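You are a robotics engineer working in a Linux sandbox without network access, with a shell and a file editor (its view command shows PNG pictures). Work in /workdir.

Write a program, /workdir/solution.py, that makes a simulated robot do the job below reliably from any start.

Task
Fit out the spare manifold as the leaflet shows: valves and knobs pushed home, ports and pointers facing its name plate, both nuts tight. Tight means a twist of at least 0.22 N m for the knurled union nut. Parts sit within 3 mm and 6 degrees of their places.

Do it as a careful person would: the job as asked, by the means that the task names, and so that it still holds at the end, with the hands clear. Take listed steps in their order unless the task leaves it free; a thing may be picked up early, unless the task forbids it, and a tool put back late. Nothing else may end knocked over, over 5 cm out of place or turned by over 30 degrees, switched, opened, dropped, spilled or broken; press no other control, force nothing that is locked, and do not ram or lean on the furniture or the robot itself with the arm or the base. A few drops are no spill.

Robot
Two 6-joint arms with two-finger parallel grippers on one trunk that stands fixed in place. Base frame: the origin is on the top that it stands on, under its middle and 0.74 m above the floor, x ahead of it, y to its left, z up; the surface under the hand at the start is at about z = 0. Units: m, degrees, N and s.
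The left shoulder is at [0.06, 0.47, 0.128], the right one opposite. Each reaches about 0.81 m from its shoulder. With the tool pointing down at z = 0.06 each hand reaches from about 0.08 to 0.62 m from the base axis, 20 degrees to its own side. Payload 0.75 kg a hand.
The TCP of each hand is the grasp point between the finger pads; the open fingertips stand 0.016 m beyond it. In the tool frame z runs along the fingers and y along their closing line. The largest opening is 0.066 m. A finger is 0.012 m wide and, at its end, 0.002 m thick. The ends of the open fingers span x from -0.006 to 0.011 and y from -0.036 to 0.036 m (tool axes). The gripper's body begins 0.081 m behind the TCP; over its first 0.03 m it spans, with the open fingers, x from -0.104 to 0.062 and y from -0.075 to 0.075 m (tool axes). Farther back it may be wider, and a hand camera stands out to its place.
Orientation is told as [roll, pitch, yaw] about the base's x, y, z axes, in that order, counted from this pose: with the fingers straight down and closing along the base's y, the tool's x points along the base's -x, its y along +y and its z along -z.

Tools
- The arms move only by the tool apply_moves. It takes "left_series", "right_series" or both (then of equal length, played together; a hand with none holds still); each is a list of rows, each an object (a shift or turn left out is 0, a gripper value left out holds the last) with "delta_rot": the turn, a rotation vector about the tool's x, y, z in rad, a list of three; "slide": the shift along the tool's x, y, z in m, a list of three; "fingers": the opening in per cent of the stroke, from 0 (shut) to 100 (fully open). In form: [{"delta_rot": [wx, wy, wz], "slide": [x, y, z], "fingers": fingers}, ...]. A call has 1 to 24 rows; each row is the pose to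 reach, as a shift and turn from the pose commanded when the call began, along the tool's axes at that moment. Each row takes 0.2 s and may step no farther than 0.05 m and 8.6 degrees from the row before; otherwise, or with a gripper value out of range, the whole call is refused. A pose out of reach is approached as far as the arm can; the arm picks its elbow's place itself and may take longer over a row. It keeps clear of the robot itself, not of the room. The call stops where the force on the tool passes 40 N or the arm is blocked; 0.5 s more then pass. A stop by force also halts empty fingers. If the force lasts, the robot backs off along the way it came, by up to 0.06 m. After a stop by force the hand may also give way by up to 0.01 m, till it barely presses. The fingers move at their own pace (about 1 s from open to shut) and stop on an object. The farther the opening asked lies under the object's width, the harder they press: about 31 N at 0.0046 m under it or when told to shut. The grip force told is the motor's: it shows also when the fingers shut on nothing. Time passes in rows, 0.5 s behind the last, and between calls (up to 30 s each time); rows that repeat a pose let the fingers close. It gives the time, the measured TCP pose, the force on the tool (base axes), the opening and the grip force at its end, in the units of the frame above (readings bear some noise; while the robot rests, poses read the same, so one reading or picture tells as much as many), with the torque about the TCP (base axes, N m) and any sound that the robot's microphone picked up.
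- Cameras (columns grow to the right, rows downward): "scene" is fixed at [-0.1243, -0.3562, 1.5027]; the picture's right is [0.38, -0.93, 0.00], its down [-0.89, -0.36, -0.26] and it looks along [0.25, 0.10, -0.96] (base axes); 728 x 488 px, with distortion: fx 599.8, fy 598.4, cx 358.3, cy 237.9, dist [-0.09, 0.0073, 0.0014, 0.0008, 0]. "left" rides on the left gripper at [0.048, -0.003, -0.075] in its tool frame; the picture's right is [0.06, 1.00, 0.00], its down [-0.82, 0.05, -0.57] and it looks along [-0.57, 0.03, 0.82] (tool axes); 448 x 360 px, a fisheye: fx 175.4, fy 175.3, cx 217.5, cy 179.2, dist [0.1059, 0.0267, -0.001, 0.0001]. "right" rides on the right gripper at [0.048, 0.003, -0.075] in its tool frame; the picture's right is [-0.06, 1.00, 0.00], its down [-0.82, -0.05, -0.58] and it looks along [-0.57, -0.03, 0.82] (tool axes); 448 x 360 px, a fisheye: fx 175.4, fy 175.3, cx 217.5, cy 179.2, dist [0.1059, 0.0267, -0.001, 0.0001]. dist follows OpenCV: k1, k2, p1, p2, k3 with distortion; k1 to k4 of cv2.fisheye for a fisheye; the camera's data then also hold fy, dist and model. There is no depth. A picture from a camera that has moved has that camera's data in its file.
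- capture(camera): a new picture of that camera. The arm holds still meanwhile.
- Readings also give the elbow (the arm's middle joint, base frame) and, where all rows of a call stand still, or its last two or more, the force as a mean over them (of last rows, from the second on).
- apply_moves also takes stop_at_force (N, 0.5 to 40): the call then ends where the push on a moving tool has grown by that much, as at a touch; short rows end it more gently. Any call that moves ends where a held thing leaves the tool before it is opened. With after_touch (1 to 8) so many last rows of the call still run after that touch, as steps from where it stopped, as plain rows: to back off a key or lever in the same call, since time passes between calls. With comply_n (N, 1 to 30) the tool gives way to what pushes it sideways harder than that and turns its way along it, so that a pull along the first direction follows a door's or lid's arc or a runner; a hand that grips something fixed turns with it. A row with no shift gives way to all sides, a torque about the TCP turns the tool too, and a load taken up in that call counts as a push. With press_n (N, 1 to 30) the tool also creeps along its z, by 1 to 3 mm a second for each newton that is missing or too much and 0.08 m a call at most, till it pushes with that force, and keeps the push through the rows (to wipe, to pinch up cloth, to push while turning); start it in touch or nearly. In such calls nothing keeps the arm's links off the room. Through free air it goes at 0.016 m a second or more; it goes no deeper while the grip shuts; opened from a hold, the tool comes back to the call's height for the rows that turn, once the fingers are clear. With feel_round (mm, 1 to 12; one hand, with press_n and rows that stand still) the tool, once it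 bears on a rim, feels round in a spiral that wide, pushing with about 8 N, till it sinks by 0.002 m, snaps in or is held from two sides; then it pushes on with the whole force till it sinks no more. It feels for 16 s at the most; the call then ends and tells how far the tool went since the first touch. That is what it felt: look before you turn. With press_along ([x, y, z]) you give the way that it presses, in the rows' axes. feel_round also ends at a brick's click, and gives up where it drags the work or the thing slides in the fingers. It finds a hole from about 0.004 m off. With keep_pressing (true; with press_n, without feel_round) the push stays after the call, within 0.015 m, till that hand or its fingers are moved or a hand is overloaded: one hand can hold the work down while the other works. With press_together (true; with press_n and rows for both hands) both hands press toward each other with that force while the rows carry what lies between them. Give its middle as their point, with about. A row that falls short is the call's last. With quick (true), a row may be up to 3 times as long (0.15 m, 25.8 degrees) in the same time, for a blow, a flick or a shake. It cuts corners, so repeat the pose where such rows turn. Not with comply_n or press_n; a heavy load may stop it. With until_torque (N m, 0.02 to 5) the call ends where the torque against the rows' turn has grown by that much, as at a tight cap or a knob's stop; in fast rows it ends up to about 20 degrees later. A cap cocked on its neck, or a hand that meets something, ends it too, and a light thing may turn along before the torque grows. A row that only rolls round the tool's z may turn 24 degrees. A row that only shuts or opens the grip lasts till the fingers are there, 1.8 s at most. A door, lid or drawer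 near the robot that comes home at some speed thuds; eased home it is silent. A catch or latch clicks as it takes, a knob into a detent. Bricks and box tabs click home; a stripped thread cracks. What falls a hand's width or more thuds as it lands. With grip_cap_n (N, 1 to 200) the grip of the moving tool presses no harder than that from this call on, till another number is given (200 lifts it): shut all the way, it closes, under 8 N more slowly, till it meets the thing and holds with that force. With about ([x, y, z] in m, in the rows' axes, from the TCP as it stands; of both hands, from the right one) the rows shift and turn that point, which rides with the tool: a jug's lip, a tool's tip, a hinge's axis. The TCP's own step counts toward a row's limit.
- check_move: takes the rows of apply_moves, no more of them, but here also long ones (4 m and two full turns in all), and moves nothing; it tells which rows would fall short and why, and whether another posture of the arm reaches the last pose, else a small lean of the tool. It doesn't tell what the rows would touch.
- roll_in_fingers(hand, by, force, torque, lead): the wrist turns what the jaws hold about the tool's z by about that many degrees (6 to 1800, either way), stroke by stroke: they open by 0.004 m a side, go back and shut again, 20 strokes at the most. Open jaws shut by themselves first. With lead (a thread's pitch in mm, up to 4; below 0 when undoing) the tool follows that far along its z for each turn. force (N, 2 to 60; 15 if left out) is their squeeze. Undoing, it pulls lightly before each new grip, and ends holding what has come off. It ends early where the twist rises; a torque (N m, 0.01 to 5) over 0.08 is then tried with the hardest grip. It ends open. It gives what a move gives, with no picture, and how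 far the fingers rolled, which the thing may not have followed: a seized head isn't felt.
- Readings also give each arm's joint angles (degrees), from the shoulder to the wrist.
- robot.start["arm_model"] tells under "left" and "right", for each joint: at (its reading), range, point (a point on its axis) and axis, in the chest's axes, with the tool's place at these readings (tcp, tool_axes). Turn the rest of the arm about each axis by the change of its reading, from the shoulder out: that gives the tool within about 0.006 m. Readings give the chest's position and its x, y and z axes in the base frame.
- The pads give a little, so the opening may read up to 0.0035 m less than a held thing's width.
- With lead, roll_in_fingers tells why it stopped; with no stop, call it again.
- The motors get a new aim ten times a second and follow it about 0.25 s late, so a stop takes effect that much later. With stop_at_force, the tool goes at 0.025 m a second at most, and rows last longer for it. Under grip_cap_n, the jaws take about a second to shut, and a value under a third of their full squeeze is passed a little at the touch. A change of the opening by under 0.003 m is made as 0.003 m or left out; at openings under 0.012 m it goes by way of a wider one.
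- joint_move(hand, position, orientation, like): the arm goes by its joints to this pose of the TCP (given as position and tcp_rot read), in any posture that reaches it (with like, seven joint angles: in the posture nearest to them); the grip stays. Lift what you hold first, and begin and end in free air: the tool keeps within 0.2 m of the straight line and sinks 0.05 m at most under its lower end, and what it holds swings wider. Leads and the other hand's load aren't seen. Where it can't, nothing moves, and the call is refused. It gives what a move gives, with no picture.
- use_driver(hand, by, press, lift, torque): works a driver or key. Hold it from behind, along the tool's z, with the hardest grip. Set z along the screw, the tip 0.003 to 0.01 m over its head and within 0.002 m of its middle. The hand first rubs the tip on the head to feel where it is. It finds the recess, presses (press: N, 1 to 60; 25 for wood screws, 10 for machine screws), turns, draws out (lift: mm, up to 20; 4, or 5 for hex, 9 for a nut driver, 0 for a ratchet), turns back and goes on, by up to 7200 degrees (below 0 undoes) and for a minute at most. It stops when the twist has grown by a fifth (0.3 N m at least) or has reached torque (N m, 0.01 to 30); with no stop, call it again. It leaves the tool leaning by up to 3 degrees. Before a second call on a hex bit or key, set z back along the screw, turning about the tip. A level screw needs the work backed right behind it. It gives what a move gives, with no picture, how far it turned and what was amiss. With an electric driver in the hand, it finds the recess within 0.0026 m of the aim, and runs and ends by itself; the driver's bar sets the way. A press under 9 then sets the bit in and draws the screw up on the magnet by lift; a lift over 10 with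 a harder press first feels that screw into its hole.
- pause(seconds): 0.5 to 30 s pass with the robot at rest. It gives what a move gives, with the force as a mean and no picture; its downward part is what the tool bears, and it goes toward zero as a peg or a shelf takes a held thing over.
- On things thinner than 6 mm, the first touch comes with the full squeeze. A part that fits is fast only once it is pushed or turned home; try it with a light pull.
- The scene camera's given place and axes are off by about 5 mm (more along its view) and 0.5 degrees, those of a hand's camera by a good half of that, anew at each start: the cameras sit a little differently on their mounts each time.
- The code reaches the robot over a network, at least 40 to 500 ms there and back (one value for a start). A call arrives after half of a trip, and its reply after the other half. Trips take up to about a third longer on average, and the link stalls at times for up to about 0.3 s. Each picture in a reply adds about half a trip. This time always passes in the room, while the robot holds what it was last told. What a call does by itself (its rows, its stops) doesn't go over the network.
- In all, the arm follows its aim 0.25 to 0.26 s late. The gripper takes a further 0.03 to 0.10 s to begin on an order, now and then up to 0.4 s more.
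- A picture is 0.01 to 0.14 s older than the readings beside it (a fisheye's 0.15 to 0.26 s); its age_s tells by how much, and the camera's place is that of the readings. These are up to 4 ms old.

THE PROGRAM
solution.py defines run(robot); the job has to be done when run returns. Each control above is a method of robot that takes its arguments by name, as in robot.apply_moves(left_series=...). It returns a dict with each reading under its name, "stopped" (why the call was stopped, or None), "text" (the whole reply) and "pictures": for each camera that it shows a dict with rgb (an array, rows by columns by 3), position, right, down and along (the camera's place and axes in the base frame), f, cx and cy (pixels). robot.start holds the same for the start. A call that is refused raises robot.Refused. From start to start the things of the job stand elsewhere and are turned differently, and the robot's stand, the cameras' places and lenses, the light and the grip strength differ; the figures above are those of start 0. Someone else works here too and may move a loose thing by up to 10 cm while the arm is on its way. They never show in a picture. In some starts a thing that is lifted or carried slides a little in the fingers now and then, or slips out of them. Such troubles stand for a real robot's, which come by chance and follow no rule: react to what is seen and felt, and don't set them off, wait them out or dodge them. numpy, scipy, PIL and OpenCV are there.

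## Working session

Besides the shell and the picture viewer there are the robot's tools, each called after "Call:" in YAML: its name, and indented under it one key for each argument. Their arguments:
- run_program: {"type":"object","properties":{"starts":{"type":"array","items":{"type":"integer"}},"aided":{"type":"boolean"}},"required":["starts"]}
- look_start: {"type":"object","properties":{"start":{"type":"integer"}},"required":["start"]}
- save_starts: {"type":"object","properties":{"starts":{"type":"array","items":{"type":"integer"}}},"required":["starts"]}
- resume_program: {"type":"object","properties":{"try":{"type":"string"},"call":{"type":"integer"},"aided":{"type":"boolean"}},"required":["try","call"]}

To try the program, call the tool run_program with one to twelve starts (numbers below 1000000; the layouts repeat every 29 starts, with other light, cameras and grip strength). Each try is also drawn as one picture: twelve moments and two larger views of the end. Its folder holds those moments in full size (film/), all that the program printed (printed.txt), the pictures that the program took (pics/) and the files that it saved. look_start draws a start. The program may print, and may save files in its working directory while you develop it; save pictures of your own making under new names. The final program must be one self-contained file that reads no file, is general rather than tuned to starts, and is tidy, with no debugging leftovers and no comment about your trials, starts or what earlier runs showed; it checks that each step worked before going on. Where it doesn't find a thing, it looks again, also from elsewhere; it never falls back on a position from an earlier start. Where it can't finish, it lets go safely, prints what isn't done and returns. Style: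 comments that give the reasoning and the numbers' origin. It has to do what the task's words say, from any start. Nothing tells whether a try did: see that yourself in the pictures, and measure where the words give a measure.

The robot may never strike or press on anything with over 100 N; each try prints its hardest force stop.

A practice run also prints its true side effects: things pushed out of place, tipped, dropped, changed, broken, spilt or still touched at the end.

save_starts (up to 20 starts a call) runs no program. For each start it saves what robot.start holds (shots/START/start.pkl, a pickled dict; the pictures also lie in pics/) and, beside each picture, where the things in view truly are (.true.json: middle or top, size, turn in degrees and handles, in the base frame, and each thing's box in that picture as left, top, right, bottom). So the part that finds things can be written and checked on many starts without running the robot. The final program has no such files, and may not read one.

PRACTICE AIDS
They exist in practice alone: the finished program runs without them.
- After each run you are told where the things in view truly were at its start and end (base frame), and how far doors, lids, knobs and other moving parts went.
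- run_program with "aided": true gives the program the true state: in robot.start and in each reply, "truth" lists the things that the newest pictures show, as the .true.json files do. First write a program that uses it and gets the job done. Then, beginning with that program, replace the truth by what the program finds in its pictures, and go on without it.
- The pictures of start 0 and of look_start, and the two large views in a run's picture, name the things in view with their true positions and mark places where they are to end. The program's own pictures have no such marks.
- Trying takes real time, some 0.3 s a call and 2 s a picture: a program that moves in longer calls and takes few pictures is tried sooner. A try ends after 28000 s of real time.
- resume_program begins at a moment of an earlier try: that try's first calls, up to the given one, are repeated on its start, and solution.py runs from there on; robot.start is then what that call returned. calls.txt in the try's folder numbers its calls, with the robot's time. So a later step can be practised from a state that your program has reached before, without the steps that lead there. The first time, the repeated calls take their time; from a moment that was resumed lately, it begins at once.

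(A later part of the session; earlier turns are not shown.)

```bash
cd /workdir; cat src/j_hand.py src/k_job.py src/l_run.py
```

```text
# ---------------------------------------------------------------------------------------------
# Handling a part: taking it, seeing how it sits in the fingers, and setting it down.
# ---------------------------------------------------------------------------------------------

HOVER = 12 * MM                                # a carried part stops this far above its first touch
# Where a part catches on a rim, it is tried again so far to the side (mm).
OFFSETS = [(0, 0), (0, 0), (1.4, 0), (-1.4, 0), (0, 1.4), (0, -1.4)]


def lose(room, part):
    """The part isn't where it was thought to be: look for it round there."""
    room.parts.remove(part)
    search_near(room, part.middle)
    raise Trouble(f'a {part.kind} was not where it had been seen')


def review(room, view, part):
    """Someone may have moved a part: see that those round this one are still there."""
    for other in room.parts[:]:
        if other is not part and other.middle[2] < 0.06 and norm(other.middle - part.middle) < 0.15:
            others = room.things(other)
            if visible(view, other, others) > 0.9 and sureness(refit([view], other, others, 3, 5)) < 0.45:
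                lose(room, other)


def inspect(room, part, unlike=()):
    """Look at a loose part closely, and take over how it really lies."""
    view = room.look_at(part.middle, 0.17, unlike=unlike, slant=25 * DEG)
    if view is None:
        return []
    views, others = [view, *unlike], room.things(part)
    seen = recognise(views, [], others, part)
    if sureness(seen) < 1 and not unlike:
        return inspect(room, part, views)
    if sureness(seen) < 0.7:
        lose(room, part)
    part.pose = seen.pose
    review(room, view, part)
    return views


def opening_for(arm, tool, width, things):
    """The widest opening round a part of that width that leaves the fingers as much room as a narrow one."""
    openings = width + np.linspace(WIDE, NARROW, 5)
    q = arm.solve(tool @ shift(z=-np.array([0.004, 0.015, 0.03])))
    spare = np.array([arm.room_at(q, opening, things).min() for opening in openings])
    return openings[np.argmax(spare >= min(spare[-1], 5 * MM) - 0.2 * MM)]


def close_in(arm, tool, back):
    """From so far back along its z, bring the tool to that pose; where something is in the way, back out."""
    arm.settle(tool @ shift(z=-back), 2.5 * MM, 2)
    arm.settle(tool, 1.5 * MM, 3, pace=8 * MM)
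    if arm.miss(tool) > 3.5 * MM:
        arm.line(tool @ shift(z=-BACK))
        raise Trouble('the fingers met something')


def let_go(arm, opening):
    arm.grip(opening)
    arm.line(arm.tool @ shift(z=-BACK), pace=12 * MM, rest=1)


def take(room, arm, part, grasp, views):
    """Grip the part and lift it. The last look, along the fingers, leaves little of the arm's errors between hand and part."""
    others = room.things(part)
    opening = opening_for(arm, part.pose @ grasp['pose'], grasp['width'], others)
    room.travel(arm, arm.solve(part.pose @ grasp['pose'] @ shift(z=-BACK)), opening, rest=1)
    view = room.look(arm)
    seen = refit([view], refit([view, *views], part, others, 2, 5), others, 1.5, 2)
    if sureness(seen) < 0.6:
        lose(room, part)
    part.pose, tool = seen.pose, seen.pose @ grasp['pose']
    if arm.room_at(arm.solve(tool), opening, others) < 0.5 * MM:      # keep the fingertips off what it lies on
        tool = tool @ shift(z=-1.5 * MM)
    close_in(arm, tool, 0.032)
    arm.grip(0)
    if not -7 * MM < arm.width - grasp['width'] < 4 * MM:            # the pads give by up to 3.5 mm
        let_go(arm, max(opening, arm.width + NARROW))
        raise Trouble(f'the fingers did not close on the {part.kind} as planned')
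    room.parts.remove(part)
    arm.load, arm.grasp = part, grasp
    part.pose = inv(arm.tool) @ part.pose
    arm.line(shift(z=LIFT) @ arm.tool, pace=10 * MM, rest=1)
    measure_load(room, arm)


def check_load(arm):
    if arm.width < arm.grasp['width'] / 2:
        kind, arm.load = arm.load.kind, None
        raise Trouble(f'a {kind} slipped out of the fingers')


def present_grasp(arm):
    return grasp_table(inv(arm.load.pose)[None], arm.grasp['width'], arm.grasp['band'])


def measure_load(room, arm):
    """See how the part sits in the fingers."""
    check_load(arm)
    view, load = room.look(arm), arm.load
    # The pads centre the band and set the axis square to the closing line; it may slide and pivot between them.
    band = load.pose @ arm.grasp['band']
    middle, axis = band[:3, 3] * (1, 0, 1), unit(band[:3, 2] * (1, 0, 1))
    pads = arm.tool @ pose(np.c_[np.cross(EY, axis), EY, axis], middle)
    guess = load.at(arm.tool @ pose(swing(band[:3, 2], axis) @ band[:3, :3], middle) @ inv(arm.grasp['band']))

    def fitted(start, mm, degrees):
        stiffness = known_to((mm, 0.3, mm), (1.5, degrees, 2 * degrees), inv(pads) @ guess.pose)
        return rated([view], fit([view], start, stiffness, (10, 6, 3, 2), room.things(), guess.pose), room.things())

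    seen = fitted(guess, 2, 3)
    if sureness(seen) < 0.9:
        tries = sweep([view], guess, pads, spread_of((5, 0.3, 5), (1, 15, 15)), room.things())[:3]
        seen = max([seen] + [fitted(start, 6, 15) for start in tries], key=lambda part: part.quality * (1 + 0.15 * (part is seen)))
    if sureness(seen) > 0.8:
        load.pose = inv(arm.tool) @ seen.pose


def sink(arm, tool, entry):
    """Lower the tool to that pose in short steps; it presses with 0.7 N for each mm that it is held up."""
    for height in np.append(np.arange(entry - 5 * MM, 2 * MM, -7 * MM), -0.5 * MM):
        if arm.line(shift(z=height) @ tool, pace=4 * MM) or arm.tool[2, 3] - tool[2, 3] > height + 3.5 * MM:
            return False
    return True


def put(room, arm, goals):
    """Set the held part down at the best of the goals and let go; gives it."""
    part, things = arm.load, room.things()
    costs = goals.rate(arm, present_grasp(arm), things)[:, 0]
    if not np.isfinite(costs).any():
        raise Trouble(f'the {part.kind} sits in the fingers so that it cannot be set down there')
    goal = goals.poses[costs.argmin()]
    room.travel(arm, arm.solve(shift(z=goals.entry + HOVER) @ goal @ inv(part.pose)), rest=1)
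    for dx, dy in OFFSETS:
        measure_load(room, arm)
        tool = shift(dx * MM, dy * MM) @ goal @ inv(part.pose)
        if arm.room_at(arm.solve(tool), arm.width, things) < -1.5 * MM or joint_margin(arm.solve(tool)) < -3 * DEG:
            raise Trouble(f'the {part.kind} has slid in the fingers')
        arm.settle(shift(z=goals.entry + 4 * MM) @ tool, 1.2 * MM, 3)
        if sink(arm, tool, goals.entry):
            break
        arm.line(shift(z=goals.entry + HOVER) @ tool, pace=8 * MM, rest=1)
    else:
        raise Trouble(f'the {part.kind} did not go down into its place')
    check_load(arm)
    arm.load, part.pose = None, goal
    room.parts.append(part)
    let_go(arm, opening_for(arm, tool, arm.grasp['width'], things))
    return part
# ---------------------------------------------------------------------------------------------
# The job: the leaflet's steps, each checked before the next.
# ---------------------------------------------------------------------------------------------

# Heights of a part's origin over the bench in mm: at its first touch, where it is let go, where
# it then rests, and when it is fast. The fingertips meet the port before a ring is seated.
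HEIGHTS = {'ring': (96, 94.5, 92, 92), 'nipple': (98, 94, 94, 94), 'plug': (98, 94, 94, 94), 'nut': (134, 87, 87, 80.7),
           'valve': (88.3, 72.5, 72.5, 66.2), 'knob': (165, 151, 151, 145)}
TOPS = {'valve': VALVE_LENGTH * MM, 'knob': 17.7 * MM}
PITCH, STROKE = 2 * MM, 300 * DEG              # the nuts' thread; how far the wrist turns in one grip
TIGHT = 0.36                                   # N m: the 0.22 asked, and up to 0.14 that the wrist's friction adds to the reading


class Seat:
    """A place on the manifold, and how far the work there has got."""

    def __init__(self, kind, y, name, under=None):
        self.kind, self.y, self.name, self.under = kind, y * MM, name, under
        self.entry, self.release, self.loose, self.home = np.array(HEIGHTS[kind]) * MM
        self.part, self.pushed, self.done, self.tries = None, False, False, 0

    def pose_at(self, z, turned=0.0):
        """Ports and pointers face the name plate, at -x."""
        return shift(0, self.y, z) @ yaw(np.pi + turned)

    def turned(self):
        return 0.0 if is_round(self.kind) else wrap(heading(self.part.pose[:3, 0]) - np.pi)

    def goals(self, things):
        """The part may be set on at any turn from which it can be turned home past its neighbours."""
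        poses = self.pose_at(self.release, TURNS)
        if is_round(self.kind):
            return Goals(poses, np.zeros(len(TURNS)), self.entry - self.release)
        beside = [thing for thing in things if thing.kind == self.kind and abs(thing.pose[1, 3] - self.y) > 0.02]
        touch = TURNS[gaps(placed(poses, SHAPES[self.kind].skin[:, :3]), beside).min(1) < 3 * MM]
        free = (TURNS > touch[touch < 0].max(initial=-9)) & (TURNS < touch[touch > 0].min(initial=9))
        return Goals(poses[free], (0.1 * abs(TURNS) + 0.5 * (TURNS != 0))[free], self.entry - self.release)


def make_seats():
    """In the leaflet's order; left and right as seen from the name plate's side."""
    rings = [Seat('ring', PORT_Y, 'left centring ring'), Seat('ring', -PORT_Y, 'right centring ring')]
    ends = [Seat('nipple', PORT_Y, 'hose nipple', rings[0]), Seat('plug', -PORT_Y, 'blanking plug', rings[1])]
    nuts = [Seat('nut', PORT_Y, 'left union nut', ends[0]), Seat('nut', -PORT_Y, 'right union nut', ends[1])]
    valves = [Seat('valve', y, f'valve {n + 1}') for n, y in enumerate(SPIGOT_YS)]
    knobs = [Seat('knob', y, f'knob {n + 1}', valves[n]) for n, y in enumerate(SPIGOT_YS)]
    return rings + ends + nuts + valves + knobs


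def examine(room, seat, height):
    """See from two sides that the seat's part stands on its axis at about that height; gives its true height."""
    part, others = seat.part, room.things(seat.part)
    views = [room.look(room.working)]
    for _ in range(2):
        view = room.look_at(part.middle, 0.15, unlike=views, slant=50 * DEG)
        views += [view] if view else []
        seen = refit(views, part.at(seat.pose_at(height, seat.turned())), others, (2, 2, 4), (3, 3, 10), (10, 6, 3, 2))
        if sureness(seen) < 0.9:
            seen = max([seen, *shaken(views, seen, others)], key=lambda fitted: fitted.quality * (1 + 0.15 * (fitted is seen)))
        beside, tilt = norm(seen.pose[:2, 3] - (0, seat.y)), angle_between(seen.pose[:3, 2], EZ)
        seated = beside < 2.5 * MM and tilt < 7 * DEG and seat.home - 3 * MM < seen.pose[2, 3] < seat.loose + 2.5 * MM
        if seated and sureness(seen) > 0.6:
            part.pose = seat.pose_at(seen.pose[2, 3], heading(seen.pose[:3, 0]) - np.pi)
            return seen.pose[2, 3]
    seat.part, seat.pushed, seat.done = None, False, False
    if sureness(seen) < 0.6:
        lose(room, part)
    part.pose = seen.pose
    raise Trouble(f'the {seat.name} does not sit right')


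def move(room, part, planner):
    """Look at a loose part, take it and set it down as the planner says; gives the goals that it went to."""
    views = inspect(room, part)
    things = room.things(part)
    plan = planner(holds_of(room, part, things), things)
    if np.isinf(plan.cost):
        raise Trouble(f'no hand can take the {part.kind} and set it down')
    take(room, plan.arm, part, plan.grasp, views)
    put(room, plan.arm, plan.goals)
    return plan.goals


def bring(room, seat, loose):
    """Take the handiest of the loose parts to the seat, or a stage nearer to it."""
    def cost(part):
        things = room.things(part)
        holds = holds_of(room, part, things)
        # Parts are taken from the seat's own side first, which leaves the others to the seats still to come.
        return min(direct_plan(room, holds, goals, things).cost, taking_cost(holds) + 8) - 3 * np.sign(seat.y) * part.middle[1] + part.troubles

    goals = seat.goals(room.things())
    part = min(loose, key=cost) if len(loose) > 1 else loose[0]
    part.troubles += 1
    if move(room, part, lambda holds, things: plan_for(room, seat.kind, holds, goals, things)) is goals:
        seat.part = part
        examine(room, seat, seat.loose)
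        seat.done = seat.loose == seat.home
    part.troubles -= 1


def from_above(room, seat, height, opening, turns, sides=(0, 180, 15, -15, 165, -165), aside=0.0):
    """Bring a hand over the seat, on one of these sides of the part, so that it can follow the part through these turns.
    Gives the arm and the tool's pose with its fingertips at that height and its z on the seat's axis, or aside of it."""
    grasps = grasp_table(yaw(np.array(sides) * DEG) @ pitch(np.pi) @ shift(-aside, 0, -TIP_Z * MM), opening - NARROW)
    poses, things = seat.pose_at(height, np.array(turns)), room.things(seat.part)
    costs = np.array([hold_costs(arm, poses, grasps, things).max(0) + 0.2 * (arm is not room.working) for arm in room.arms])
    if np.isinf(costs.min()):
        raise Trouble(f'no hand reaches the {seat.name} from above')
    which, side = np.unravel_index((costs + 0.02 * np.arange(len(sides))).argmin(), costs.shape)
    arm, tool = room.arms[which], poses[0] @ grasps['pose'][side]
    room.travel(arm, arm.solve(tool @ shift(z=-BACK)), opening, rest=1)
    room.look(arm)
    return arm, tool


def turn_home(room, seat):
    """Turn a valve or knob by its top till it faces the name plate."""
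    height, opening = seat.part.pose[2, 3], BANDS[seat.kind][0][1] * MM + WIDE
    arm, tool = from_above(room, seat, height + TOPS[seat.kind] - 14 * MM, opening, np.linspace(seat.turned(), 0, 19))
    close_in(arm, tool, 0.022)
    arm.grip(0)
    arm.line(arm.tool @ yaw(seat.turned()), rest=1, until_torque=0.3)
    let_go(arm, opening)
    seat.part.pose = seat.pose_at(height)
    examine(room, seat, height)


def push_home(room, seat):
    """Push with the fingertips, since a grip slides at about the force that is needed. On a valve they stand on either side of its bore."""
    top = seat.loose + TOPS[seat.kind]
    arm, tool = from_above(room, seat, top, 0.02 if seat.kind == 'valve' else 0.0, [0.0], aside=PAD_X * MM)
    arm.settle(tool @ shift(z=-5 * MM), 1.2 * MM, 3)
    arm.line(tool)
    for force in (12, 18, 24, 30):
        stopped = arm.send([arm.aim] * 9, press_n=force)
        snapped = 'snap' in str(room.link.readings.get('heard'))
        if stopped or snapped:
            break
    # The command has crept up to 45 mm below the tool, by an amount that isn't told.
    arm.send([arm.aim @ shift(z=-back) for back in np.arange(1, 7) * 0.016])
    arm.jump_to(arm.reading('position'), arm.reading('tcp_rot'))
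    height = examine(room, seat, seat.home if snapped else seat.loose)
    seat.pushed = height < seat.home + (4 if snapped else 2) * MM
    if not seat.pushed:
        raise Trouble(f'the {seat.name} did not go home')


def run_down(arm, tool, turn):
    """One stroke of the wrist with the nut in the grip; tells whether it met a rising twist."""
    for angle in np.linspace(0, STROKE, 5)[1:]:
        goal = tool @ yaw(angle) @ shift(z=PITCH * angle / (2 * np.pi))
        if arm.line(goal, turn=turn, until_torque=0.2) or arm.reading('ft_torque')[2] > 0.3:
            return True
    return False


def tighten(arm, tool):
    """A seated nut's twist rises by 0.04 N m a degree, so it is turned in small steps; gives the largest twist."""
    twists = []
    for angle in np.arange(3, 28, 3) * DEG:
        stopped = arm.line(tool @ yaw(angle), rest=1)
        twists.append(arm.reading('ft_torque')[2])
        if stopped or twists[-1] > TIGHT + 0.08:
            break
    return max(twists)


def screw_down(room, seat):
    """Turn the nut with the wrist, stroke by stroke, till it is tight."""
    opening = BANDS['nut'][0][1] * MM + 12 * MM
    arm, tool = from_above(room, seat, seat.loose + 5 * MM, opening, [0.0], TURNS / DEG)
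    tool = tool @ yaw(-STROKE / 2 - arm.solve(tool)[5])
    if arm.room_at(arm.solve(tool @ yaw(np.linspace(0, STROKE, 21))), opening, room.things(seat.part)).min() < MM:
        raise Trouble(f'the hand has no room to turn the {seat.name}')
    room.travel(arm, arm.solve(tool @ shift(z=-BACK)), rest=1)
    room.look(arm)
    close_in(arm, tool, 0.028)
    seated, twist = False, 0.0
    for stroke in range(9):
        arm.grip(0)
        if seated:
            seated, twist = False, tighten(arm, tool)
        else:
            # It seats after about three turns. The stop comes 0.25 s late, so from then on the wrist goes slowly.
            seated = run_down(arm, tool, (7.5 if stroke < 2 else 4) * DEG)
        if twist > TIGHT:
            break
        arm.grip(opening)
        arm.swing_to(arm.solve(tool))
        arm.settle(tool, 1.2 * MM, 3)
    let_go(arm, opening)
    height = examine(room, seat, seat.home)
    seat.done = twist > TIGHT and height < seat.home + 3 * MM
    if not seat.done:
        raise Trouble(f'the {seat.name} is not tight: {twist:.2f} N m')


def fasten(room, seat):
    """The next step for a part that stands at its seat."""
    if seat.kind == 'nut':
        screw_down(room, seat)
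    elif abs(seat.turned()) > (4.5 if seat.pushed else 3) * DEG:
        turn_home(room, seat)
    elif not seat.pushed:
        push_home(room, seat)
    else:
        seat.done = True


def put_aside(room, arm, seat):
    """After a trouble, put down what the hand still holds, so that it can be taken anew."""
    measure_load(room, arm)
    holds, things = [(arm, present_grasp(arm))], room.things()
    plan = staging_plan(room, arm.load.kind, holds, seat.goals(things), things)
    if np.isinf(plan.cost):
        raise Trouble(f'there is no place to put the {arm.load.kind} down')
    put(room, arm, plan.goals)


def in_the_way(room, loose, fitted):
    """A loose part that the hands could hardly take once the fitted ones stand on the manifold, or None."""
    for part in loose:
        if norm(np.maximum(abs(part.middle[:2]) - (0, PORT_Y), 0)) < 0.13 and not part.looked_after:
            part.looked_after = True
            now, later = (taking_cost(holds_of(room, part, room.things(part) + more)) for more in ([], fitted))
            if later > max(5, now + 1.5):
                return part
    return None


def work(room, seats):
    """Always do the first step that is still open, from what is known now; each seat gets a limited number of tries."""
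    fitted = [Thing(seat.kind, SHAPES[seat.kind], seat.pose_at(seat.home)) for seat in seats]
    searches = 0
    while seat := next((s for s in seats if not s.done and s.tries < 16 and (s.under is None or s.under.done)), None):
        seat.tries += 1
        loose = [part for part in room.parts if not any(part is s.part for s in seats)]
        holding = [arm for arm in room.arms if arm.load]
        searches *= bool(missing(room))
        try:
            if holding:
                put_aside(room, holding[0], seat)
            elif missing(room) and searches < 3:
                searches += 1
                search_again(room, searches - 1)
            elif seat.part:
                fasten(room, seat)
            elif part := in_the_way(room, loose, fitted):
                move(room, part, lambda holds, things: direct_plan(room, holds, free_places(room, part.kind, things + fitted, 0.04), things))
            elif mine := [part for part in loose if part.kind == seat.kind]:
                bring(room, seat, mine)
        except Trouble as trouble:
            print(f'{seat.name}: {trouble}')
def run(robot):
    room, seats = Room(robot), make_seats()
    try:
        views = survey(room)
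        find_scenery(room, views)
        search(room, views)
        del views
        work(room, seats)
        room.park(room.working)
    except (Trouble, robot.Refused) as trouble:
        print(f'Stopped: {trouble}')
    left = [seat.name for seat in seats if not seat.done]
    print(f'Not done: {", ".join(left)}' if left else 'The manifold is fitted out.')
```

```bash
cd /workdir; cat src/f_room.py src/g_find.py
```

```text
# ---------------------------------------------------------------------------------------------
# The room: what stands where, ways through it, and places to look from.
# ---------------------------------------------------------------------------------------------

class Trouble(Exception):
    """A step did not work out; the job goes on from what can then be seen."""


def raised(q, up, inward):
    """The joint angles with the hand so much higher and nearer to the shoulder, as far as their ranges allow."""
    return np.clip(inverse(shift(-inward * np.cos(q[0]), -inward * np.sin(q[0]), up) @ forward(q)), LOWEST, HIGHEST)


def as_load(part):
    return np.c_[part.skin, np.full(len(part.skin), MM)]


# Directions for the tool to look in: every 45 degrees about its z, at slants up to 54 degrees.
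OUTLOOKS = np.array([yaw(towards) @ pitch(np.pi - slant * DEG) @ yaw(spin)
                     for slant in (0, 18, 36, 54) for towards in np.arange(12 if slant else 1) * 30 * DEG
                     for spin in np.arange(8) * 45 * DEG])
SIGHT = unit(np.array([-0.2, 0, 1]))           # in tool axes, a line from the camera that passes clear of the fingertips


class Room:
    """Both arms and all that stands on the bench. One arm works at a time, while the other is parked."""

    def __init__(self, robot):
        self.link = Link(robot)
        self.arms = [Arm(self.link, name) for name in ('left', 'right')]
        self.fixed, self.parts = [], []          # the manifold, the scenery and the robot's stand; the job's parts
        self.working = None
        self.random = np.random.default_rng(0)

    def things(self, *without):
        return [thing for thing in self.fixed + self.parts if thing not in without]

    def other(self, arm):
        return self.arms[arm is self.arms[0]]

    def parked(self, arm):
        """The arm's place of rest: straight ahead of its shoulder, well above the bench."""
        return arm.shoulder_read + (0.24, 0, 0.17)

    def park(self, arm):
        self.travel(arm, inverse(upright_tool(*self.parked(arm) - arm.shoulder_read)))
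        self.working = None

    def route(self, arm, goal, width):
        """Joint angles to go through to the goal: straight there, or with either end raised first."""
        things = self.things() + [self.other(arm).body(with_hand=True)]
        load = as_load(arm.load) if arm.load else None
        ends = np.array([arm.q, goal])
        places, room = forward(ends)[:, :3, 3], arm.room_at(ends, width, things, load)

        @functools.cache
        def spare(a, b):
            """The least that a leg leaves beyond the 12 mm wanted; near its ends less will do."""
            q = between(np.array(a), np.array(b), 0.012, 4 * DEG)
            away = norm(forward(q)[:, None, :3, 3] - places)
            wanted = np.minimum((room - 0.3 * abs(room) - MM + 0.15 * away).min(1), 0.012)
            return (arm.room_at(q, width, things, load) - wanted).min()

        lifts = [(0, 0), (0.04, 0), (0.08, 0.01), (0.13, 0.03), (0.18, 0.07), (0.22, 0.13), (0.15, -0.08)]
        starts, goals = ([tuple(raised(q, *lift) if any(lift) else q) for lift in lifts] for q in ends)
        ways = [(starts[0], a, b, goals[0]) for a in starts for b in goals]
        ways.sort(key=lambda way: (abs(np.diff(way, axis=0)) @ [0.3, 1, 1, 0.1, 0.1, 0.05]).sum())
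        for least in (0, -0.006):
            for way in ways:
                if all(spare(way[i], way[i + 1]) >= least for i in (0, 2, 1)):
                    return [np.array(q) for before, q in zip(way, way[1:]) if q != before]
        raise Trouble(f'the {arm.name} arm finds no way')

    def travel(self, arm, goal, width=None, rest=0):
        """Take the arm to these joint angles; each leg is a call of its own, so that no corner is cut."""
        if self.working not in (None, arm):
            self.park(self.working)
        self.working = arm
        width = None if arm.load else width
        legs = self.route(arm, goal, max(arm.width, width or 0))
        for q in legs:
            if arm.swing_to(q, width=width, rest=rest if q is legs[-1] else 0):
                raise Trouble(f'the {arm.name} arm was stopped on its way')

    def viewpoint(self, arm, point, distance, unlike=(), slant=0.0):
        """Joint angles for a free sight of the point, near that slant and from another side than the views in unlike."""
        sights = OUTLOOKS[:, :3, :3] @ SIGHT
        eyes = point - distance * sights
        q = arm.solve(pose(p=eyes) @ OUTLOOKS @ shift(*-arm.mount[:3, 3]))
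        cost = strain(q) + 2 * abs(angle_between(sights, -EZ) - slant) + 0.25 * abs(q - arm.q).max(1)
        for view in unlike:
            cost += 3 * ramp(angle_between(sights, point - view.eye), 40 * DEG, 10 * DEG)
        things = self.things() + [self.other(arm).body(with_hand=True)] * (self.working in (None, arm))
        # What lies at the point itself doesn't count as hiding it.
        screens = [thing for thing in self.things() if thing.kind != 'unexplored' and norm(thing.middle - point) > 0.02]
        order = np.argsort(cost)[:min(np.isfinite(cost).sum(), 96)]
        for some in np.array_split(order, len(order) // 12 + 1):
            for i in some[arm.room_at(q[some], FULL_OPENING, things) > 0.012]:
                if not hidden(screens, eyes[i], point[None] - 0.02 * sights[i], 4 * MM)[0]:
                    return q[i], cost[i]
        return None, np.inf

    def look(self, arm):
        """A picture from the hand; where the manifold shows in it, that corrects the arm's calibration."""
        view = arm.look()
        view.arms.append(self.other(arm).body(with_hand=True))
        others = self.parts + ([arm.load.at(arm.tool @ arm.load.pose)] if arm.load else [])
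        if len(Edges(view, MANIFOLD, others, gap=7.0).points) < 30:
            return view
        # Till it is calibrated, the camera may be off by 6 degrees, or 20 px.
        tries = sweep([view], MANIFOLD, view.pose, spread_of(8, 3.5))[:3] if len(arm.sightings) < 4 else [MANIFOLD]
        seen = best_of(fit([view], guess, known_to(20, 6), (6, 3, 2), others) for guess in tries)
        if seen.share > 0.45:
            arm.calibrate(view, seen)
            arm.local = inv(fit([view], MANIFOLD, known_to(0.8, 0.25, inv(view.pose)), (3, 2), others).pose)
            view.pose = arm.local @ view.pose
        return view

    def look_at(self, point, distance, arms=None, unlike=(), slant=0.0):
        """A picture of the point from whichever of the arms has the best sight of it; None if none has any."""
        options = [(arm, *self.viewpoint(arm, point, distance, unlike, slant)) for arm in arms or self.arms]
        arm, q, _ = min(options, key=lambda option: option[2] + 0.7 * (option[0] is not self.working))
        if q is None:
            return None
        self.travel(arm, q, FULL_OPENING, rest=1)
        return self.look(arm)
# ---------------------------------------------------------------------------------------------
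# Finding loose parts: guesses from a map of the bench, then a fit of each guess to the pictures.
# ---------------------------------------------------------------------------------------------

COUNTS = {'valve': 4, 'nut': 2, 'knob': 4, 'plug': 1, 'ring': 2, 'nipple': 1}
SURE = {'valve': 0.5, 'nut': 0.42, 'knob': 0.33, 'plug': 0.48, 'ring': 0.42, 'nipple': 0.46}
CELL = 2 * MM                                  # of the map
LEVELS = (12 * MM, 40 * MM)                    # the middles of lying parts, and of standing or raised ones


def grounded(part):
    """The part's pose with its middle over the origin and its lowest point on the bench."""
    return shift(*-part.middle[:2], -apply(part.pose, part.shape.marks[:, :3])[:, 2].min()) @ part.pose


def resting(kind, tilt, roll):
    """An upright knob rests on its head, with its stem in a hole."""
    T = grounded(Thing(kind, SHAPES[kind], pitch(tilt * DEG) @ yaw(roll * DEG)))
    return shift(z=-STEM_LENGTH * MM * (kind == 'knob' and not tilt)) @ T


# The ways in which each part can rest: its axis' tilt and its roll about that axis, in degrees,
# and what it costs to put it down so, since it might roll or topple.
RESTS = {kind: [(resting(kind, tilt, roll), cost) for tilt, roll, cost in ways] for kind, ways in {
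    'ring': [(0, 0, 0)], 'plug': [(0, 0, 0), (101, 0, 1.5)], 'nipple': [(0, 0, 0), (101, 0, 1.5)],
    'nut': [(0, 0, 0), (90, 0, 3), (180, 0, np.inf)],
    'valve': [(90, 90, 0), (90, -90, 0), (0, 0, np.inf), (180, 0, np.inf)],
    'knob': [(90, 62, 0), (90, -62, 0), (90, 180, np.inf), (180, 0, np.inf), (0, 0, np.inf)]}.items()}


def is_round(kind):
    return kind not in ('valve', 'knob')


@functools.cache
def templates(kind):
    """For each rest and every 15 degrees: the pose, and for each paint a kernel that matches it on the map."""
    shape = SHAPES[kind]
    half = int(norm(shape.bounds[1]) / CELL) + 4
    cells = np.dstack([*np.mgrid[-half:half + 1, -half:half + 1] * CELL, np.zeros((2 * half + 1,) * 2)])
    made = []
    for rest, _ in RESTS[kind]:
        eye = apply(inv(rest), EZ)
        seen = shape.paints_seen(eye, unit(apply(inv(rest), cells.reshape(-1, 3)) - eye)).reshape(cells.shape[:2])
        kernels = {}
        for paint in set(seen[seen > STEEL]) or {STEEL}:
            inside = (seen == paint).astype(np.float32)
            around = cv2.dilate(inside, cv2.getStructuringElement(cv2.MORPH_ELLIPSE, (9, 9)))
            around -= cv2.dilate(inside, np.ones((3, 3)))
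            # The knob's small pointer shows less surely than its body.
            weight = 1 if kind != 'knob' else 0.35 if paint == RED else 0.65
            kernels[paint] = weight * (inside / inside.sum() - around / around.sum())
        for degrees in range(0, 1 if is_round(kind) and abs(rest[2, 2]) > 0.99 else 360, 15):
            M = cv2.getRotationMatrix2D((half, half), degrees, 1)
            made.append((yaw(degrees * DEG) @ rest, {paint: cv2.warpAffine(k, M, k.shape) for paint, k in kernels.items()}))
    return made


def open_to_level(view, level, things):
    """1 for the pixels whose rays come down to that level unhindered."""
    rows, columns = view.clear.shape
    uv = np.dstack(np.meshgrid(np.arange(1.5, columns, 4), np.arange(1.5, rows, 4)))
    rays = view.rays(uv.reshape(-1, 2))
    depths = first_hits([*things, *view.arms], view.eye, rays, 2 * MM)
    free = view.eye[2] + np.minimum(depths, 9) * rays[:, 2] < level
    return view.clear * cv2.resize(free.reshape(uv.shape[:2]).astype(np.uint8), (columns, rows), interpolation=cv2.INTER_NEAREST)


def widened(mask, cells):
    return cv2.dilate(mask.astype(np.uint8), cv2.getStructuringElement(cv2.MORPH_ELLIPSE, (2 * cells + 1,) * 2)) > 0


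class BenchMap:
    """The paints of several views, laid onto one level; the layer for steel holds fine contrast."""

    def __init__(self, views, low, high, level, things):
        x, y = np.meshgrid(*(np.arange(a, b, CELL) for a, b in zip(low, high)), indexing='ij')
        self.points = np.dstack([x, y, np.full(x.shape, level)]).astype(np.float32)
        self.paints, self.seen = np.zeros((5, *x.shape), np.float32), np.zeros(x.shape, np.float32)
        for view in views:
            sight = self.points - view.eye.astype(np.float32)
            squares = np.einsum('ijk,ijk->ij', sight, sight)
            steep = np.nonzero((sight[..., 2] ** 2 > 0.3 * squares) & (sight @ view.pose[:3, 2] > 0))
            uv = view.project(self.points[steep])
            # Near and steep views count most; the latter show a tall thing where it stands.
            weight = sample(open_to_level(view, level, things), uv, cv2.INTER_NEAREST) * (sight[steep][:, 2] ** 2 / squares[steep]) ** 3
            weight *= (view.focal[0] / 500) ** 2 / squares[steep]
            gx, gy, gain = view.slopes()
            contrast = np.sqrt((gx * gx + gy * gy) @ np.full(3, 1 / 3, np.float32)) * gain
            steel = ramp(contrast, 3, 10) * cv2.erode(view.paints[STEEL], np.ones((5, 5)))
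            for layer, image in zip(self.paints, (steel, *view.paints[1:])):
                layer[steep] += weight * sample(image, uv) / 255
            self.seen[steep] += weight
        self.paints /= self.seen + 0.01
        # The outlines of the known things have contrast too; the manifold's plate has lettering, and is dark itself.
        outlines = self.cells(np.vstack([apply(thing.pose, thing.shape.marks[:, :3]) for thing in things if thing.kind == 'board']
                                        + [np.zeros((0, 3))]))
        plate = (abs(x) < 0.047) & (abs(y) < 0.198)
        self.paints[STEEL, widened(outlines, 3) | widened(self.seen < 0.01, 5) | widened(plate, 2)] = 0
        self.paints[DARK, plate] *= level > LEVELS[0]
        self.taken = np.zeros(x.shape, bool)
        for thing in things:
            if thing.kind in SHAPES:
                self.erase(thing)

    def cells(self, points):
        """A mask of the cells under these points."""
        edges = (np.arange(n + 1) * CELL + low - CELL / 2 for n, low in zip(self.seen.shape, self.points[0, 0]))
        return np.histogram2d(points[:, 0], points[:, 1], list(edges))[0] > 0

    def erase(self, part):
        covered = widened(self.cells(part.skin), 3)
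        self.taken |= covered
        self.paints[STEEL, widened(covered, 3)] = 0
        for paint in set(part.shape.skin[:, 3].astype(int)):
            self.paints[paint, covered] = 0

    def guesses(self, kinds):
        """The places that look most like one of those parts, one by one; for each, a few unlike poses."""
        made = [(kind, *template) for kind in kinds for template in templates(kind)]
        scores = [sum(cv2.filter2D(self.paints[paint], -1, kernel) for paint, kernel in kernels.items()).astype(np.float16)
                  for _, _, kernels in made]
        best = np.zeros(self.seen.shape, np.float32)
        for score in scores:
            np.maximum(best, score, out=best)
        while (best := best * ~self.taken).max() > 0.1:          # parts score from 0.15 on
            i, j = np.unravel_index(best.argmax(), best.shape)
            near = np.s_[max(i - 4, 0):i + 5, max(j - 4, 0):j + 5]
            found = []
            for k in np.argsort([-score[near].max() for score in scores]):
                kind, T = made[k][0], shift(*self.points[near].reshape(-1, 3)[scores[k][near].argmax(), :2]) @ made[k][1]
                axes, like = [2] if is_round(kind) else [0, 2], [guess.pose for guess in found if guess.kind == kind]
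                # A standing part is always worth a try: seen from the side, it is smeared on the map.
                if (len(like) < 4 or abs(T[2, 2]) > 0.99 and is_round(kind)) and all(
                        angle_between(T[:3, axes].T, other[:3, axes].T).max() > 35 * DEG for other in like):
                    found.append(Thing(kind, SHAPES[kind], T))
            yield found
            cv2.circle(best, (int(j), int(i)), 14 if 'valve' in kinds else 10, 0, -1)


def visible(view, part, others):
    """The share of the part that nothing hides from the view."""
    points = part.skin[::5]
    shown = view.shows(view.project(points)) & ((points - view.eye) @ view.pose[:3, 2] > 0)
    return np.mean(shown & ~hidden([*others, *view.arms], view.eye, points)) if shown.any() else 0.0


def sharpest(views, part, others, count=3):
    """The views that show the part largest and most of it."""
    sizes = [view.focal[0] / norm(part.middle - view.eye) for view in views]
    rated = [(size * visible(view, part, others) ** 2, view) for size, view in zip(sizes, views) if size > 350]
    rated.sort(key=lambda pair: -pair[0])
    return [view for rating, view in rated[:count] if rating > max(150, 0.4 * rated[0][0])]


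def colour_match(view, part, others):
    """How well the paints in and round the part's outline agree with the picture (0 to 1)."""
    corners = view.project(part.skin)
    low, high = corners.min(0) - 5, corners.max(0) + 5
    step = max(1.0, (high - low).max() / 40)
    uv = np.dstack(np.meshgrid(*(np.arange(a, b, step) for a, b in zip(low, high))))
    rays = view.rays(uv.reshape(-1, 2))
    seen = part.shape.paints_seen(apply(inv(part.pose), view.eye), rays @ part.pose[:3, :3]).reshape(uv.shape[:2])
    depths = first_hits([*others, *view.arms], view.eye, rays, MM).reshape(seen.shape)
    usable = view.shows(uv) & (depths > norm(part.middle - view.eye))
    # Beside the part, a paint may as well belong to a neighbour.
    beside = cv2.dilate((seen >= 0).astype(np.uint8), np.ones((7, 7))) > 0
    beside &= (seen >= 0) | (view.eye[2] + np.minimum(depths, 9) * rays[:, 2].reshape(seen.shape) < 0)
    agree, total = 0.0, 1e-6
    for paint in set(seen[seen > STEEL]) or {STEEL}:
        shown, meant = view.paint_at(paint, uv), seen == paint
        area = usable & (meant if paint == STEEL else beside)
        # A ring's steel middle is all that tells it from a plug's flange.
        bare = 1 - ramp(shown[area & (seen == STEEL) & ~meant].sum() / ((area & (seen == STEEL)).sum() + 1), 0.4, 0.9)
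        agree, total = agree + bare * shown[area & meant].sum(), total + np.maximum(shown, meant)[area].sum()
    return agree / total


def rated(views, part, others):
    """The fitted part with its quality: how well both its edges and its paints match the views."""
    part.quality = part.share * np.mean([colour_match(view, part, others) for view in views] or [0])
    return part


def refit(views, part, others, mm, degrees, reaches=(6, 3, 2)):
    """The part fitted to the views, from a pose that is known so well."""
    rolled = np.diag(spread_of(0, (0, 0, 15 * (part.kind == 'knob'))) ** 2)
    stiffness = np.linalg.inv(np.linalg.inv(loosely(part, mm, degrees)) + rolled)
    part = rated(views, fit(views, part, stiffness, reaches, others), others)
    if part.kind == 'ring' and part.pose[2, 2] < 0:            # both its sides are alike
        part.pose = part.pose @ pitch(np.pi)
    return part


def at_rest(part, things):
    """The part in the nearest of its rests, on the bench or on the board or block that lies under most of it."""
    up = part.pose[2, :3]
    rests = np.array([rest for rest, _ in RESTS[part.kind]])
    # A knob lies at any roll at which its pointer keeps off the bench.
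    if is_round(part.kind) or part.kind == 'knob' and up[0] > -0.45:
        rests = rests @ yaw(heading(rests[:, 2]) - heading(up))
    rest = rests[np.argmax(rests[:, 2, :3] @ up)]
    rested = part.at(pose(part.pose[:3, :3] @ swing(rest[2, :3], up), rest[2, 3] * EZ))
    rested.pose[:2, 3] = (part.middle - rested.middle)[:2]
    heights = np.arange(0, 0.032, 0.5 * MM)
    solid = gaps(rested.skin[::4, None] * (1, 1, 0) + heights[:, None] * EZ, [t for t in things if t.kind not in SHAPES]) < 0
    rested.pose[2, 3] += np.median(np.where(solid[:, -1], 0, (solid * heights).max(1)))
    return rested


def sureness(part):
    """1 for a fit that is just good enough to be trusted."""
    return part.quality / SURE[part.kind]


def shaken(views, guess, others):
    """Fits that begin well away from the guess."""
    tries = sweep(views, guess, shift(*guess.middle), spread_of((7, 7, 3), 16), others, 2000) if views else []
    return [refit(views, part, others, 4, 10, (4, 3, 2)) for part in tries[:3]]


def recognise(views, guesses, others, earlier=None):
    """The best fit of the guesses, which all lie at one place, and of an earlier fit."""
    guesses = [at_rest(guess, others) for guess in guesses + [earlier] * bool(earlier)]
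    views = sharpest(views, earlier or guesses[0], others)
    fitted = []

    def add_resting(part):
        fitted.append(refit(views, at_rest(part, others), others, (5, 5, 1), (2, 2, 12)))

    def add_leaning(part):
        """Only a part that touches something can be out of its rests; such a fit has to be clearly the better one."""
        if gaps(part.skin, others, bench=False).min() < 4 * MM:
            fitted.append(refit(views, part, others, 4, 10))
            fitted[-1].quality *= 0.95

    def best():
        return max(fitted, key=lambda part: sureness(part) * possible(part, others))

    for guess in guesses:
        add_resting(guess)
    for part in [best()] + [earlier] * bool(earlier):
        add_leaning(part)
    for guess in [None, *guesses, None]:
        if 0.3 < sureness(best()) < 1.05:
            for part in shaken(views, guess or best(), others):
                add_resting(part)
                add_leaning(part)
    return best()


def possible(part, others):
    """Whether the part, as fitted, keeps out of the bench and the others; a knob's stem may stand in a hole."""
    solid = part.shape.skin[:, 2] >= 0 if part.kind == 'knob' else slice(None)
    depths = np.minimum(gaps(part.skin, others, bench=False), part.skin[:, 2] + 2 * MM)[solid]
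    return np.mean(depths < -2 * MM) < 0.12
```

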